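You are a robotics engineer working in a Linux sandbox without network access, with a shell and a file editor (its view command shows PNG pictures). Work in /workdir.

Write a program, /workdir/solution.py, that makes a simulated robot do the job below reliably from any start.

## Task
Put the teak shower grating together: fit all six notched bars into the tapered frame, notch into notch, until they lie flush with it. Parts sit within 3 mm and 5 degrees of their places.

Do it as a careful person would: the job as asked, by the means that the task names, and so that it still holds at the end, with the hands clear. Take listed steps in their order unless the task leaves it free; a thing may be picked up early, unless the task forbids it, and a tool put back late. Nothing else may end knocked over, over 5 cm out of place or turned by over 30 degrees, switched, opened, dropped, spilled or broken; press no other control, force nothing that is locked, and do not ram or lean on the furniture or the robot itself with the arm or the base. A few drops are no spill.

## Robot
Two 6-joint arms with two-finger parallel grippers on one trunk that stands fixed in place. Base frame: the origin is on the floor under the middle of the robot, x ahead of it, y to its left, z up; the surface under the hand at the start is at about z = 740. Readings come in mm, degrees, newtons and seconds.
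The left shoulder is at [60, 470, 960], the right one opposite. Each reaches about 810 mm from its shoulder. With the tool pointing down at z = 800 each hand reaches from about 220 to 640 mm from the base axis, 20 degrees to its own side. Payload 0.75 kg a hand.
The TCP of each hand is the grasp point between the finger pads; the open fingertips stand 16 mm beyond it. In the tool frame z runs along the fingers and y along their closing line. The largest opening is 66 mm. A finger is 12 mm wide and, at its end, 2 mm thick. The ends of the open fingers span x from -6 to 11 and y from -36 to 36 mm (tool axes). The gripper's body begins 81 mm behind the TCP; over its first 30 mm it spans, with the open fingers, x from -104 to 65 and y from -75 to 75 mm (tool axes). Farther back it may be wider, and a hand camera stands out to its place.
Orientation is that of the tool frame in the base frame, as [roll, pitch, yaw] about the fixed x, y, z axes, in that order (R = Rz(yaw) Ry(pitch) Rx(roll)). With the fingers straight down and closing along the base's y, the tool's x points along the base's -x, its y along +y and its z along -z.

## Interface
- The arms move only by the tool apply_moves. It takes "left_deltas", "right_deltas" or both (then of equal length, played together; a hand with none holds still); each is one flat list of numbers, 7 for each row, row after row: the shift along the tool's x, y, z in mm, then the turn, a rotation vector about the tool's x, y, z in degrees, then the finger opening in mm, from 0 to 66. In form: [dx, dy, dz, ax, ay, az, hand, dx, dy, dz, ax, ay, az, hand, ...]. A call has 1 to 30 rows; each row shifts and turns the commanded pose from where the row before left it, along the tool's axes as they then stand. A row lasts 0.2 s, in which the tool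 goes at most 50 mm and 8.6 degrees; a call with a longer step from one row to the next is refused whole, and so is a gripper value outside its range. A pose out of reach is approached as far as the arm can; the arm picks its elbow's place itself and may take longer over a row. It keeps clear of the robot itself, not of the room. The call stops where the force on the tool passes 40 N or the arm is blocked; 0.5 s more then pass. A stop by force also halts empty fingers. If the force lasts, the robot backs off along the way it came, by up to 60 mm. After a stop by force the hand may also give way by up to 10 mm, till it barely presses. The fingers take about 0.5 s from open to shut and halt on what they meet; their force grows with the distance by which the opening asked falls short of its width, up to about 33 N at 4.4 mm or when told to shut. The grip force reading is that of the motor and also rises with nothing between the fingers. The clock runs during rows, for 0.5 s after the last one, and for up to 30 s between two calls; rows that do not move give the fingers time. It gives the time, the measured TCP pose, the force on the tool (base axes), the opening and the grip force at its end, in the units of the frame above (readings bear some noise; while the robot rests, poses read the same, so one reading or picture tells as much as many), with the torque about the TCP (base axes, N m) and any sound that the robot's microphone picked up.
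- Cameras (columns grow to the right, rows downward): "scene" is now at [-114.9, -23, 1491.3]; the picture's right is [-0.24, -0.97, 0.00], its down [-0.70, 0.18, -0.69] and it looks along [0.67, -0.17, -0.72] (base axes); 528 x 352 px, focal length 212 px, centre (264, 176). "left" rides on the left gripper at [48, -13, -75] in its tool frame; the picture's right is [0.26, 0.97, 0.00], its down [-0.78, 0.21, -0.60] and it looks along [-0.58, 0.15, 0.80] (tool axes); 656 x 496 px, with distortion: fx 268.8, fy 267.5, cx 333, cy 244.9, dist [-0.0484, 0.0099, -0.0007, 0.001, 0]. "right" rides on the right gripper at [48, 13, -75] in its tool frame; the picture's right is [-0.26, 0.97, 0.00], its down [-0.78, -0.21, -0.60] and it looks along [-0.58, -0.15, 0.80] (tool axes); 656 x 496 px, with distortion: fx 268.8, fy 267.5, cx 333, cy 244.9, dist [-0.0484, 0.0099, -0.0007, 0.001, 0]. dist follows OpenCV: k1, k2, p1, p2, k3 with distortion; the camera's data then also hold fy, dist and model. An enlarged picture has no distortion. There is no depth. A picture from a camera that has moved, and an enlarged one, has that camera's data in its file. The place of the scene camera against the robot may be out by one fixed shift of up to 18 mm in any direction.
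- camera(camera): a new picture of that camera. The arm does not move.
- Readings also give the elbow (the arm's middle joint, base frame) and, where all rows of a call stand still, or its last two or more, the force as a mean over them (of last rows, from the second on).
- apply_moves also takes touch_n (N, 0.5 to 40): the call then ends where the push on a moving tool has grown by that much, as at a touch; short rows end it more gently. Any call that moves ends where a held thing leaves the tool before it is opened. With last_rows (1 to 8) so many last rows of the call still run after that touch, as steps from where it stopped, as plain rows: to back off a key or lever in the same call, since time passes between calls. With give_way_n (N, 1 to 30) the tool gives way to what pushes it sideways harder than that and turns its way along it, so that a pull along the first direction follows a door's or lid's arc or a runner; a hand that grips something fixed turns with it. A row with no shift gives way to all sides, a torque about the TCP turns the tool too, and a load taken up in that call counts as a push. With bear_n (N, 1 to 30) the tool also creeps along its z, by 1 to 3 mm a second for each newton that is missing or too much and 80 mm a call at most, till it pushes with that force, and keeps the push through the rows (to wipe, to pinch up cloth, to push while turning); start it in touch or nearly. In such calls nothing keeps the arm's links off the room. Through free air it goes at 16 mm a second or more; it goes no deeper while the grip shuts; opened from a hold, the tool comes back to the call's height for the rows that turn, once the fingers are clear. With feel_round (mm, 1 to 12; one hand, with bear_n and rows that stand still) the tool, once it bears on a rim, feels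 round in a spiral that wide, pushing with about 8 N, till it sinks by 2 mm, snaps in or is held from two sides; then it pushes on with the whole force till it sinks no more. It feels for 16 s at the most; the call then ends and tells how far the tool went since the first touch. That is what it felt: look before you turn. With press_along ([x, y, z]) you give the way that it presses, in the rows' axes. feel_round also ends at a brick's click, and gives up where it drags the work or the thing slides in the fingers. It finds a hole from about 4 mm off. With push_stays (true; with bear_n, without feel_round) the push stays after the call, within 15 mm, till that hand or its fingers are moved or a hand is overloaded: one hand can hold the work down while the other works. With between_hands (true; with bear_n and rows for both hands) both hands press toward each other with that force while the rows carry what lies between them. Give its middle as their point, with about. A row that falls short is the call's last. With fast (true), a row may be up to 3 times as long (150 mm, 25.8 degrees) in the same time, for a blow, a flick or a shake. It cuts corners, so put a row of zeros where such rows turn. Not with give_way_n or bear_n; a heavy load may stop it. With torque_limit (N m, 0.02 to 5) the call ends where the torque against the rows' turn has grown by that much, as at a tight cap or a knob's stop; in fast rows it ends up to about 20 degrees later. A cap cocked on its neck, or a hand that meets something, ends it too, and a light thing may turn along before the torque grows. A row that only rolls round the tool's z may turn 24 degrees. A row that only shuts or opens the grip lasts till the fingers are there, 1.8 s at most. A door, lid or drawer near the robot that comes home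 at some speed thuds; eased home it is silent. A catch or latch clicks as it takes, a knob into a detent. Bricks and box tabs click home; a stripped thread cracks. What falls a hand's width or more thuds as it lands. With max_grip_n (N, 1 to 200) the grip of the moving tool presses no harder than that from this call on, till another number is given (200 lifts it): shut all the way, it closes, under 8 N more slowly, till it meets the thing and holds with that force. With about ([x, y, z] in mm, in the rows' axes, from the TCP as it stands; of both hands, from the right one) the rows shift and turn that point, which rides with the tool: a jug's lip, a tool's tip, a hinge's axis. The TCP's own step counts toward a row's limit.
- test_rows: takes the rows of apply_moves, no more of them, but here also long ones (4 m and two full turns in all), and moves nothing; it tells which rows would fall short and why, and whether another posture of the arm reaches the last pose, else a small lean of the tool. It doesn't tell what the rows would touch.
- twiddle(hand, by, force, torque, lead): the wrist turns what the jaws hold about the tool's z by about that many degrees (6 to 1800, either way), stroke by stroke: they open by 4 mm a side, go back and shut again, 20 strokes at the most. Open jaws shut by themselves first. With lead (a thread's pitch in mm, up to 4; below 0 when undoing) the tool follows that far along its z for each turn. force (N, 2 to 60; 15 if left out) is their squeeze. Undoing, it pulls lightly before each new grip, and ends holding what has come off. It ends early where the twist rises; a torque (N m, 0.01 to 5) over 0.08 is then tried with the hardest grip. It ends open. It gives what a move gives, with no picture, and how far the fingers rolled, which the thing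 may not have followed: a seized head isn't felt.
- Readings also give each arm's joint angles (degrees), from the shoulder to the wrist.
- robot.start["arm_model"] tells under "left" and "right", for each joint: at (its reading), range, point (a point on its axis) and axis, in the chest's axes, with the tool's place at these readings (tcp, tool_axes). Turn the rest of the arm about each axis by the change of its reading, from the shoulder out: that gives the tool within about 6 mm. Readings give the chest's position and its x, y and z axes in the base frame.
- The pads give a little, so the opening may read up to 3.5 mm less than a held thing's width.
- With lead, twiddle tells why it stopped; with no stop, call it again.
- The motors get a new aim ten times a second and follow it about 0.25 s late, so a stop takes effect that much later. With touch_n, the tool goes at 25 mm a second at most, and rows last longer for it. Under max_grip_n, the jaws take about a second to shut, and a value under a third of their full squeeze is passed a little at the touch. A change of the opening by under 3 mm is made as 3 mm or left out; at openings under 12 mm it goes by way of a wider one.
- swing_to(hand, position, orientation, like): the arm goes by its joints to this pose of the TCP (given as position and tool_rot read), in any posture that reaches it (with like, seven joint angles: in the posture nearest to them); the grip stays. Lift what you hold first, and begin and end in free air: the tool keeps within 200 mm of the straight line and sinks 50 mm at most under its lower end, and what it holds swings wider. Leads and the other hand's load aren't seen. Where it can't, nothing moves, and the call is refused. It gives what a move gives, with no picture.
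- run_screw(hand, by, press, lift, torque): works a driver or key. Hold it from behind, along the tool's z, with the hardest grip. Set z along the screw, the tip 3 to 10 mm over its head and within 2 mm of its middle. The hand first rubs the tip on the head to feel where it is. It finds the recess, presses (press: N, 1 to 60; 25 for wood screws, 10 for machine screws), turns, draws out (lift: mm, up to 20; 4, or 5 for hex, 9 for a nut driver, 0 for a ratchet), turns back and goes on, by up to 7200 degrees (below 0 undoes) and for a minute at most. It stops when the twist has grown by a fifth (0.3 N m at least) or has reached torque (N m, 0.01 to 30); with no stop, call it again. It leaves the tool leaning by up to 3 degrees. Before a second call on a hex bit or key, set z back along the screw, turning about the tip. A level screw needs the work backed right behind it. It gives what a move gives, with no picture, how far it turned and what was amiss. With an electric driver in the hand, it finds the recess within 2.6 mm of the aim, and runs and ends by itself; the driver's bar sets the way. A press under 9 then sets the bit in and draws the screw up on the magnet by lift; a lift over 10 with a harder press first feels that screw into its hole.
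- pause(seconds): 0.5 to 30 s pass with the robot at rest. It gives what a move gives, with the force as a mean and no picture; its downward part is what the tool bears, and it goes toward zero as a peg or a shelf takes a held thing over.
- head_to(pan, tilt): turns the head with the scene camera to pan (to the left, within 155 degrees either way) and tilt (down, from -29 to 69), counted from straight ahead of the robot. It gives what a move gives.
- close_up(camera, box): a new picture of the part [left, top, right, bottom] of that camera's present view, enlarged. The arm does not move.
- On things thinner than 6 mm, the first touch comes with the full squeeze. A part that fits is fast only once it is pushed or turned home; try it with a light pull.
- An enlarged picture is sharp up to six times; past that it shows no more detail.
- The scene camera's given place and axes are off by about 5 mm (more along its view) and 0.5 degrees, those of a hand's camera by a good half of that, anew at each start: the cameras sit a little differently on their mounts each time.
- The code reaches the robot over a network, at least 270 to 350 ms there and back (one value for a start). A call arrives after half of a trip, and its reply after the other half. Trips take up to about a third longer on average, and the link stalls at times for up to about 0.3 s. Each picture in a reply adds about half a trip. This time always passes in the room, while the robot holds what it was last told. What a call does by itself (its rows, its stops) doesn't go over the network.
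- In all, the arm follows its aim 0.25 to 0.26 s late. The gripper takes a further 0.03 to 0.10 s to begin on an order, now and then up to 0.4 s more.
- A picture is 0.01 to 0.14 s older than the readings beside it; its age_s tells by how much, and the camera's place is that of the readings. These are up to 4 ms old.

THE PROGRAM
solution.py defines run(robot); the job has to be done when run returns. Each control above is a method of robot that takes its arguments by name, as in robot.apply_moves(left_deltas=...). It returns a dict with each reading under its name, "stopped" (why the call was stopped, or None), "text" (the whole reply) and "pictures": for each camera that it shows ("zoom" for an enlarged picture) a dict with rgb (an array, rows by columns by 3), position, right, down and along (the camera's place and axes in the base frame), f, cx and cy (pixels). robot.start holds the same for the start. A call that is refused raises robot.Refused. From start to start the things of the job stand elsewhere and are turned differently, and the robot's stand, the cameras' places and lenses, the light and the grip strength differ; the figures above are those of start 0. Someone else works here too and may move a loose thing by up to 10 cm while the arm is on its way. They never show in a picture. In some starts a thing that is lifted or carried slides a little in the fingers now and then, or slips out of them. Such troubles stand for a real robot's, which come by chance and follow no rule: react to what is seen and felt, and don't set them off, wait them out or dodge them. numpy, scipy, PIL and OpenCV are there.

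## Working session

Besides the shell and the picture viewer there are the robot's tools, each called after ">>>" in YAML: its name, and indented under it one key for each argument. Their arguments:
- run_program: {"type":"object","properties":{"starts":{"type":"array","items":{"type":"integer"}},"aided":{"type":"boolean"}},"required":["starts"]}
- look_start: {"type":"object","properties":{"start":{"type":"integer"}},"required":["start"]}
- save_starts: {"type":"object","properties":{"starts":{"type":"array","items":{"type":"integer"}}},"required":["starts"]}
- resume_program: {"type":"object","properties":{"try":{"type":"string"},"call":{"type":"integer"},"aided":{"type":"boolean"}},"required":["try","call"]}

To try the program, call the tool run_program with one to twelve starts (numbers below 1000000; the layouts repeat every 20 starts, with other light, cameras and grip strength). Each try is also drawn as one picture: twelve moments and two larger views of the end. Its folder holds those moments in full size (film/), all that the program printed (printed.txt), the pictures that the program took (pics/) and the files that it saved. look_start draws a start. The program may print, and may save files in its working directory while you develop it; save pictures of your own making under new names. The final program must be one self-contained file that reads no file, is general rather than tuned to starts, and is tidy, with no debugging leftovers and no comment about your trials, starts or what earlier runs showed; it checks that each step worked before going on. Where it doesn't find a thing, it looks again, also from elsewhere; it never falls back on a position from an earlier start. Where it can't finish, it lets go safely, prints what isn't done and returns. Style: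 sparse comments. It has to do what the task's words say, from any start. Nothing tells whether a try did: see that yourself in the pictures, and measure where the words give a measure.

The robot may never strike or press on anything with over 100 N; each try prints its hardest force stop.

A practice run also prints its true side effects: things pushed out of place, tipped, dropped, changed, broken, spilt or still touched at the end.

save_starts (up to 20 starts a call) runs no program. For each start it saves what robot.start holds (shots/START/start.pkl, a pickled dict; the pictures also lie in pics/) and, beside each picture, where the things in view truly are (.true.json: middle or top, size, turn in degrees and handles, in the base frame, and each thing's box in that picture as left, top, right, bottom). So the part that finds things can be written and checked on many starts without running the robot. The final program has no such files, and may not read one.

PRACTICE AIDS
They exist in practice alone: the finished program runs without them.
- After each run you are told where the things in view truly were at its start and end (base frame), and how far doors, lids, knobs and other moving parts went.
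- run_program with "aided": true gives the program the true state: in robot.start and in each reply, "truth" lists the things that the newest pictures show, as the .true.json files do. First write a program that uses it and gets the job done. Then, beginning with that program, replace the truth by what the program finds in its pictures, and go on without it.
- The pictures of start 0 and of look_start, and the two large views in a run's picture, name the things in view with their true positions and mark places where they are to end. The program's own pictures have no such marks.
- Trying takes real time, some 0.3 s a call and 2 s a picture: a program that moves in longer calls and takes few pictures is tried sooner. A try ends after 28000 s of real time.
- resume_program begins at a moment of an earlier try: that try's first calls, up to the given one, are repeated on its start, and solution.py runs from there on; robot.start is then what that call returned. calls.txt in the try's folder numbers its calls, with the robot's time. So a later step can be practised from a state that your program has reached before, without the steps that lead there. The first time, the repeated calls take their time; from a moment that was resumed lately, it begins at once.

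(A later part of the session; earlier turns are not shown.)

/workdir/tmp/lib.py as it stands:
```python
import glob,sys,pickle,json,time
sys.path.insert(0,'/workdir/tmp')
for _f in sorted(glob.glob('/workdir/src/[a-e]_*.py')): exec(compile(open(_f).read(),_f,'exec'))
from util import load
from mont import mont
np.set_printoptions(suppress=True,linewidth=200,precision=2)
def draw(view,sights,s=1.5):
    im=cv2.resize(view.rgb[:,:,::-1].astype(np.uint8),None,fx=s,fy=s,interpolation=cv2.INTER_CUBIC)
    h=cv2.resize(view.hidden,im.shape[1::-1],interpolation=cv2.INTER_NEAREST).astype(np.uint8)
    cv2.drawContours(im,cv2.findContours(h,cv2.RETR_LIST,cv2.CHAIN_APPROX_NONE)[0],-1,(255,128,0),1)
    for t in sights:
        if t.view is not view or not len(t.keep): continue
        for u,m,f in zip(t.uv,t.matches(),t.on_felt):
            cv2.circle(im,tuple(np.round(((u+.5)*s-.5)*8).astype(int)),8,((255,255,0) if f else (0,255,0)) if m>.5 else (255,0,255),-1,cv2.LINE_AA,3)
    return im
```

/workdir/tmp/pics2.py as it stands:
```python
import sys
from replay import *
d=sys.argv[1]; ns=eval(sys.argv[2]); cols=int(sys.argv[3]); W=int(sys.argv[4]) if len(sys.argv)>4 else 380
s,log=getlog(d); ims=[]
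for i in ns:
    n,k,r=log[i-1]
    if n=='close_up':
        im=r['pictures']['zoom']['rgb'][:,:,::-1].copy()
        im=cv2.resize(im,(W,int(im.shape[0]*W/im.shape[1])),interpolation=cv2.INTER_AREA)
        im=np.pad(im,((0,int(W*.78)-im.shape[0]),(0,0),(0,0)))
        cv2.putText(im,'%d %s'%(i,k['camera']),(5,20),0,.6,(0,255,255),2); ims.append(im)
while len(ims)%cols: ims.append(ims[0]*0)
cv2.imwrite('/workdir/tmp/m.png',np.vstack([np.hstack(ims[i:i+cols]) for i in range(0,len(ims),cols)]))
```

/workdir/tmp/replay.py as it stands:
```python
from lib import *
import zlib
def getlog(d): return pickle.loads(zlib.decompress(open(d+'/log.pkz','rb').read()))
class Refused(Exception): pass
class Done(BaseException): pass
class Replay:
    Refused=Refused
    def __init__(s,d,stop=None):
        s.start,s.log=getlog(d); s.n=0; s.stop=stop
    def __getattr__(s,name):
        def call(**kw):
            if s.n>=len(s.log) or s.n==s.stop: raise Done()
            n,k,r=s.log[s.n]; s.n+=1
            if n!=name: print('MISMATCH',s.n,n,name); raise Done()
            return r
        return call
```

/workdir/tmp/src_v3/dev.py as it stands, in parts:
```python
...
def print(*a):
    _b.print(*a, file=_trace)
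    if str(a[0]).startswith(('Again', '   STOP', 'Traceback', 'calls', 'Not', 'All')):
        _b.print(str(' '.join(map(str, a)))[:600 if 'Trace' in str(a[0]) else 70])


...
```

```bash
cd /workdir/tmp && grep -vE 'trial|touch|sweep|half|down|home|relax|survey' ../runs/016_start3/trace.txt | cut -c1-200
```

```text
force 1.1923061300598512 right 16
Again the long slat does not lie as it was seen
Again long slat [-39, -316, -15] 0 15 27
force 8.009034247360868 left 27
   tipped [ 46.31 345.29 -11.29] -27.14775691179851 [24.55  0.04  2.35] [-3.1  2.9  6.3] 47
Again bearer False 0 0 55
force 7.370882535934121 right 55
   tipped [  49.14 -357.67  -10.91] -26.37650595005506 [-25.63  -0.11   3.17] [ 3.2 -1.5  0.8] 75
Again bearer False 0 0 84
force 0.717076780552589 right 84
   tipped [  21.35 -296.45  -11.11] -26.73186414807399 [24.58  0.04  3.14] [-0.8 -0.3  4. ] 108
Again long slat [18, -312, -17] 3 -14 121
do move_bar right bearer [   8.28 -302.92   -3.77] [  2.23   3.78 163.88] 1 4.3 18 122
Again: the bearer is not in the hand as it should be 137
Again: the bearer is not in the hand as it should be
   lost at [ -55.1  -356.53   41.2 ] -179.90764753967323
do fit_bar right bearer [ 10.13 214.61 -15.15] [ 0.26  0.05 -0.01] 0 2.5 13 150
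   in hand -23.5 3.9 0 0
   seen [-0.77  0.27  0.41] [ 0.31  0.12 -0.  ] 0.97 1.0
   seat bearer 0.96 0.5 0 0
do move_bar left bearer [ 41.91 355.4   -9.83] [-8.82  0.45  0.56] 3 9.1 18 191
Again: the bearer does not lie as it was seen 194
Again: no bar can be taken 201
Again: no bar can be taken 206
Again: no bar can be taken 211
do move_bar left bearer [ 38.34 353.91  -4.95] [-8.79  0.88  0.67] 3 9.3 12 219
   tipped [-38.26 333.13 -12.04] -28.95754446712361 [-26.34  -0.01   0.72] [-2.3  1.4  2.6] 251
do fit_bar right bearer [-35.68 340.88 -17.69] [32.32  9.32 33.33] 0 6.4 19 265
   in hand -25.9 2.1 0 0
   seen [-0.56 -0.36  0.46] [ 0.06  0.23 -0.05] 0.92 1.1
   seat bearer 0.95 0.7 0 0
Again: no bar can be taken 322
Again: no bar can be taken 328
Again: no bar can be taken 334
Again: no bar can be taken 340
Again: no bar can be taken 346
Again: no bar can be taken 352
Again: no bar can be taken 358
Again: no bar can be taken 364
Again: no bar can be taken 370
Again: no bar can be taken 376
Again: no bar can be taken 382
Again: no bar can be taken 388
Again: no bar can be taken 394
Again: no bar can be taken 400
Not
calls 402 cpu 199
```

```bash
cd /workdir/tmp && python3 pics2.py ../runs/016_start3 "[19,25,40,41,52,53,68,69,81,82,101,102,114,115,116,124,125,127,128,136,137,146,147,194,198,256,257,258,318,319]" 4 480; grep -E 'trial|survey' ../runs/016_start3/trace.txt | sed -n 7,32p | cut -c1-220
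```

```text
   trial long slat 81 0.95 [ -39.17 -316.09  -15.02] [0.01 0.01 0.94] 0 0 0 0.0
   trial long slat 87 0.87 [  18.23 -311.62  -16.51] [ -0.22   0.7  164.52] 3 0 0 2.0
   trial bearer 47 0.74 [  17.2  -310.51  -15.02] [  0.01   0.02 164.41] 1 41 0 0.0
   trial bearer 38 0.79 [  18.4  -311.68  -16.63] [  0.19   1.06 164.41] 1 41 0 1.8
   trial bearer 35 0.71 [  12.98 -306.85   -9.64] [  1.15   2.05 164.15] 1 41 0 0
   trial bearer 8 0.64 [   3.32 -298.32    2.73] [  3.1    4.39 163.66] 1 0 0 0
   trial bearer -4 0.63 [ 38.52 353.66  -5.  ] [-10.61   0.72   0.33] 3 0 0.0 8.1
survey [('bea', [10, 215, -15], 0, 0), ('bea', [8, -303, -4], 1, 0), ('bea', [35, 353, -1], 3, 0), ('lon', [20, -313, -19], 3, -22), ('med', [0, 274, -15], 0, 17), ('sho', [0, -220, -15], 0, -32)]
survey [('bea', [10, 215, -15], 0, 0), ('bea', False, 1, 0), ('bea', [33, 352, 1], 3, 0), ('lon', False, 3, -31), ('med', [0, 274, -15], 0, 19), ('sho', [0, -220, -15], 0, -33)]
   trial bearer 65 0.87 [ -0.93 -49.99 -10.13] [-0.49  0.26 -0.12] 0 40 0 0
   trial bearer 27 0.82 [  2.67 -51.58 -14.99] [-0.   -0.   -0.08] 0 40 0 0
survey [('bea', False, 1, 0), ('bea', [42, 355, -10], 3, 0), ('lon', False, 3, -31), ('med', [0, 275, -15], 0, 21), ('sho', [1, -219, -15], 0, -39)]
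   trial bearer 65 0.87 [ -0.92 -49.99 -10.04] [-0.51  0.27 -0.12] 0 40 0 0
   trial bearer 28 0.8 [  2.8  -51.62 -14.99] [-0.01 -0.   -0.07] 0 40 0 0
survey [('bea', False, 1, 0), ('bea', np.False_, 3, 0), ('lon', False, 3, -31), ('med', [1, 275, -15], 0, 23), ('sho', [1, -219, -15], 0, -40)]
   trial bearer 65 0.87 [ -0.86 -50.01 -10.08] [-0.5   0.25 -0.11] 0 40 0 0
   trial bearer 34 0.83 [  2.82 -51.62 -14.99] [-0.01 -0.   -0.06] 0 40 0 0
survey [('bea', False, 1, 0), ('bea', np.False_, 3, 0), ('lon', False, 3, -31), ('med', [1, 275, -15], 0, 25), ('sho', [1, -219, -15], 0, -40)]
   trial bearer 64 0.86 [ -0.88 -50.02 -10.06] [-0.51  0.25 -0.1 ] 0 40 0 0
   trial bearer 36 0.83 [  2.83 -51.63 -14.99] [-0.01 -0.   -0.05] 0 40 0 0
survey [('bea', False, 1, 0), ('bea', np.False_, 3, 0), ('lon', False, 3, -31), ('med', [0, 275, -15], 0, 26), ('sho', [1, -219, -15], 0, -41)]
   trial bearer 65 0.87 [ -0.93 -50.    -9.98] [-0.5   0.27 -0.1 ] 0 40 0 0
   trial bearer 36 0.82 [  2.83 -51.63 -14.99] [-0.01 -0.   -0.05] 0 40 0 0
   trial bearer 3 0.67 [ 38.34 353.91  -4.95] [-8.79  0.88  0.67] 3 0 0 8.5
   trial bearer 65 0.87 [ -0.87 -50.01 -10.07] [-0.51  0.26 -0.09] 0 40 0 0
   trial bearer 36 0.8 [  2.81 -51.57 -14.99] [-0.01 -0.   -0.04] 0 40 0 0
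```

View /workdir/tmp/m.png

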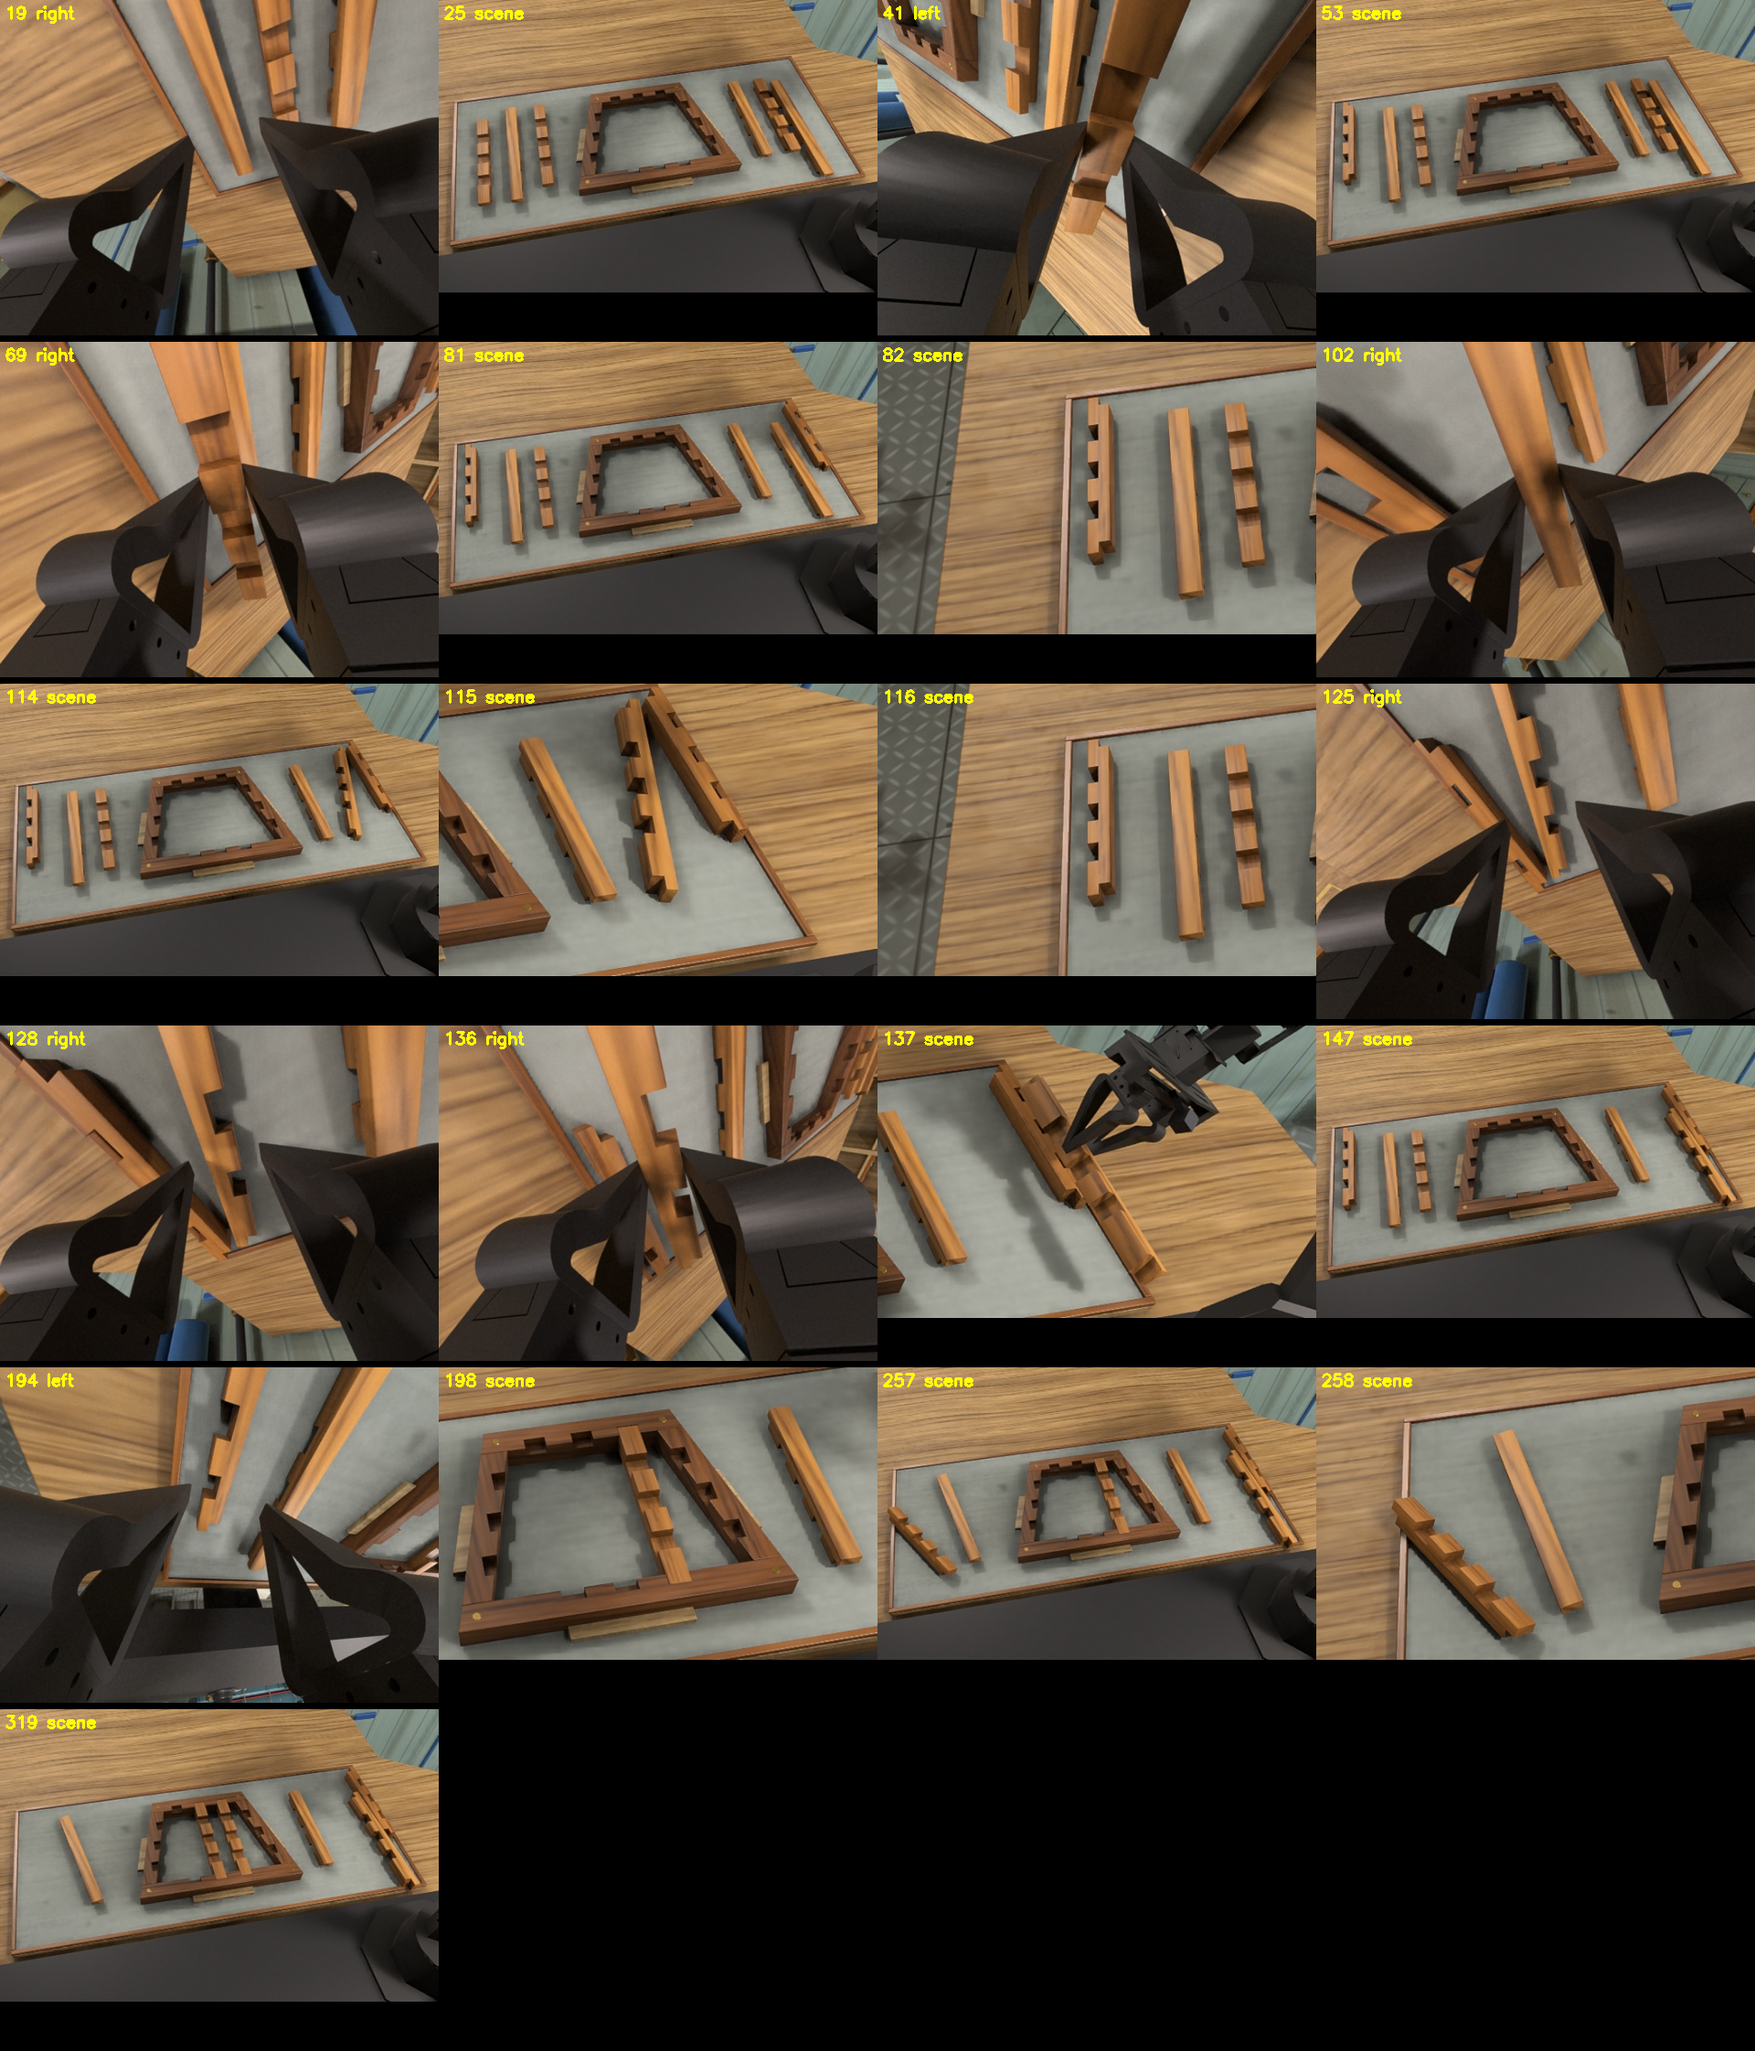

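```bash
cd /workdir/tmp && python3 - <<'EOF'
from replay import *
s,log=getlog('../runs/016_start3')
for i in range(220,257):
    n,k,r=log[i-1]
    if n=='close_up': print(i,k['camera'],end='; ')
    elif i>243: print('\n',i,n,len(k.get('left_deltas',[]))//7,r['left_position'],r['left_tool_rot'],r['left_ft_force'],r['left_finger_gap'],np.round(r['left_joint angles']),end='')
EOF
python3 pics2.py ../runs/016_start3 "range(220,257)" 3 520
```

```text
222 left; 225 left; 238 left; 239 scene; 
 244 apply_moves 10 [386.9, 140.9, 798.3] [150.4, -1.7, 10.6] [-2.3, 1.0, 0.7] 20.8 [  38.   27.    0.  113.   49.   24. -175.]
 245 apply_moves 3 [388.8, 150.2, 787.8] [157.0, -2.2, 28.0] [0.7, 0.2, -2.8] 20.8 [  42.   27.    0.  113.   18.   19. -127.]
 246 apply_moves 10 [387.8, 141.5, 798.8] [150.5, -1.7, 10.4] [-0.8, 1.2, -0.2] 20.8 [  37.   27.    0.  113.   49.   24. -175.]
 247 apply_moves 3 [389.1, 151.2, 788.1] [157.2, -2.0, 27.7] [-0.1, -0.5, -2.6] 20.8 [  41.   27.    0.  113.   19.   19. -128.]
 248 apply_moves 15 [386.2, 143.2, 775.8] [151.8, -1.6, 13.4] [-2.2, 1.6, 0.1] 20.8 [  38.   30.    0.  113.   51.   21. -174.]
 249 apply_moves 3 [387.6, 152.7, 770.5] [159.9, -3.3, 33.3] [-1.1, -0.3, -2.6] 21.1 [  44.   29.    0.  112.    5.   18. -108.]
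 250 apply_moves 30 [380.9, 151.3, 767.4] [159.4, -2.3, 32.7] [-1.5, 0.7, 1.8] 21.1 [  44.   29.    0.  113.    9.   17. -112.]
 251 apply_moves 27 [383.8, 144.2, 768.2] [152.3, -0.8, 13.5] [-2.3, 1.4, 2.6] 21.1 [  38.   31.    0.  113.   51.   21. -175.]
 252 apply_moves 4 [385.1, 141.8, 770.0] [151.9, -1.0, 12.8] [-2.2, 0.4, 5.7] 28.9 [  38.   31.    0.  113.   52.   21. -176.]
 253 apply_moves 26 [371.8, 172.3, 795.7] [159.3, -2.8, 34.3] [2.0, -2.2, -1.6] 28.6 [  43.   22.    0.  118.    6.   19. -109.]
 254 apply_moves 3 [368.0, 169.5, 804.1] [164.7, -7.4, 54.5] [-2.2, 2.2, 0.2] 28.6 [ 49.  24.   0. 112. -20.  32. -61.]
 255 apply_moves 24 [141.0, 543.0, 1017.7] [173.5, -4.4, -163.6] [0.2, -0.4, -2.1] 28.6 [-29. -48.   0. 136.  -7.  95. -13.]
 256 apply_moves 4 [31.0, 405.3, 1068.1] [167.4, -0.8, -142.7] [-0.7, 0.9, -2.3] 28.6 [ 90. -51.   0. 128.   9. 112. 130.]
```

View /workdir/tmp/m.png

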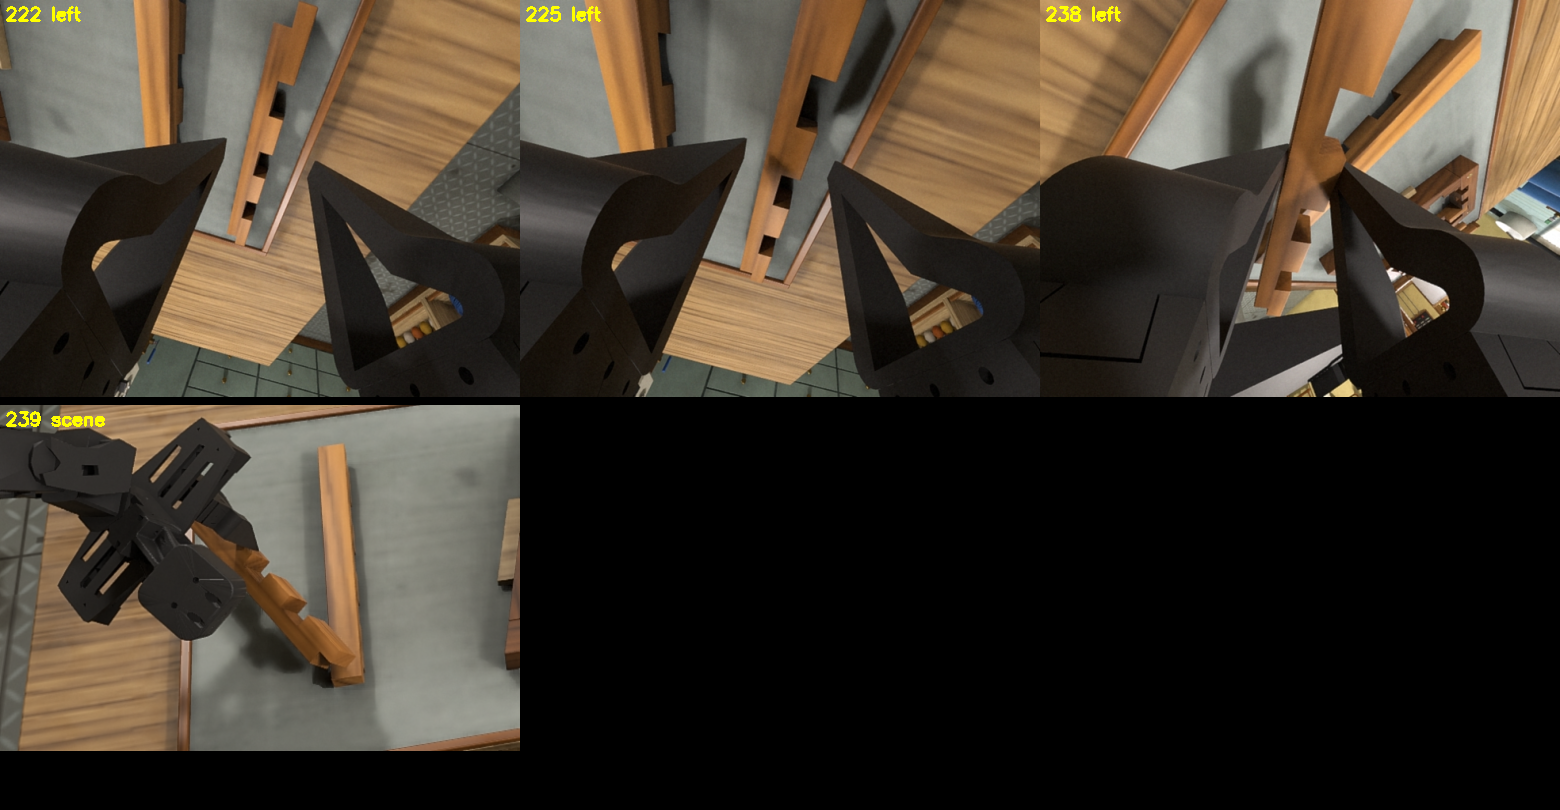

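```bash
cd /workdir/tmp && python3 - <<'EOF'
from replay import *
s,log=getlog('../runs/016_start3')
for a in ('left','right'):
    m=s['arm_model'][a]
    for k in m: print(a,k,np.round(m[k],3).tolist())
    print(s[a+'_joint angles'])
Q=[]
for d in sorted(glob.glob('../runs/010_*')):
    s,log=getlog(d)
    Q+=[r[a+'_joint angles'] for n,k,r in log if n=='apply_moves' for a in ('left','right') if a+'_deltas' in k and r[a+'_position'][2]<900]
print(np.percentile(Q,[0,1,10,50,90,99,100],axis=0))
EOF
```

```text
left at [59.78, 9.96, 0.0, 74.95, -0.03, 95.83, 59.64]
left range [[-175.0, 175.0], [-104.0, 70.0], [0.0, 0.0], [2.0, 178.0], [-175.0, 175.0], [-105.0, 126.0], [-175.0, 175.0]]
left point [[60.0, 470.0, -48.0], [60.0, 470.0, 0.0], [60.0, 470.0, 0.0], [115.6, 374.5, 285.2], [215.9, 202.3, 302.9], [266.0, 116.3, 311.8], [265.4, 117.5, 207.0]]
left axis [[0.0, 0.0, -1.0], [0.864, 0.503, 0.0], [0.0, 0.0, 0.0], [0.864, 0.503, 0.0], [-0.501, 0.861, -0.089], [0.864, 0.503, 0.0], [0.006, -0.012, 1.0]]Traceback (most recent call last):
  File "<stdin>", line 5, in <module>
    return _wrapfunc(a, 'round', decimals=decimals, out=out)
    return _wrapit(obj, method, *args, **kwds)
    result = getattr(arr, method)(*args, **kwds)
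numpy._core._exceptions._UFuncOutputCastingError: Cannot cast ufunc 'multiply' output from dtype('float64') to dtype('bool') with casting rule 'same_kind'
```

```bash
cd /workdir/tmp && python3 - <<'EOF'
from replay import *
s,log=getlog('../runs/016_start3')
for a in ('left','right'):
    m=s['arm_model'][a]
    for k in m: print(a,k,m[k] if k not in ('range','point','axis') or a=='right' else '')
Q=[]
for d in sorted(glob.glob('../runs/010_*')):
    s,log=getlog(d)
    Q+=[r[a+'_joint angles'] for n,k,r in log if n=='apply_moves' for a in ('left','right') if a+'_deltas' in k and r[a+'_position'][2]<900]
print(np.percentile(Q,[0,1,10,50,90,99,100],axis=0))
EOF
```

```text
left at [59.78, 9.96, 0.0, 74.95, -0.03, 95.83, 59.64]
left range 
left point 
left axis 
left slides [False, False, False, False, False, False, False]
left tcp [264.9, 118.6, 112.0]
left tool_axes [[-1.0, 0.0016, 0.0053], [0.0016, 0.9999, 0.0115], [-0.0053, 0.0115, -0.9999]]
right at [60.15, 14.63, 0.0, 68.21, 0.08, 97.74, 60.02]
right range [[-175.0, 175.0], [-104.0, 70.0], [0.0, 0.0], [2.0, 178.0], [-175.0, 175.0], [-105.0, 126.0], [-175.0, 175.0]]
right point [[60.0, -470.0, -48.1], [60.0, -470.0, 0.0], [60.0, -470.0, 0.0], [126.4, -354.3, 275.2], [225.2, -182.2, 300.2], [274.5, -96.2, 312.7], [273.9, -97.0, 207.9]]
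right axis [[0.0, 0.0, 1.0], [-0.8673, 0.4977, 0.0], [0.0, 0.0, 0.0], [-0.8673, 0.4977, 0.0], [0.4938, 0.8606, 0.1247], [-0.8674, 0.4976, 0.0013], [-0.0061, -0.0081, -0.9999]]
right slides [False, False, False, False, False, False, False]
right tcp [273.4, -97.8, 112.9]
right tool_axes [[-1.0, -0.0017, 0.0054], [-0.0017, 1.0, -0.008], [-0.0053, -0.0081, -1.0]]
[[ -14.3    -1.4     0.     37.9   -24.     20.5  -138.8 ]
 [  -9.3    14.9     0.     47.97  -18.87   32.47 -131.1 ]
 [  14.08   24.8     0.     63.06   -8.44   42.2   -54.88]
 [  42.8    34.5     0.     92.2    -1.3    53.9    16.6 ]
 [  63.2    49.74    0.    111.7     4.2    66.1   130.64]
 [  69.33   58.53    0.    126.9    15.3    74.83  142.14]
 [  71.7    62.6     0.    141.4    18.9    80.9   148.6 ]]
```

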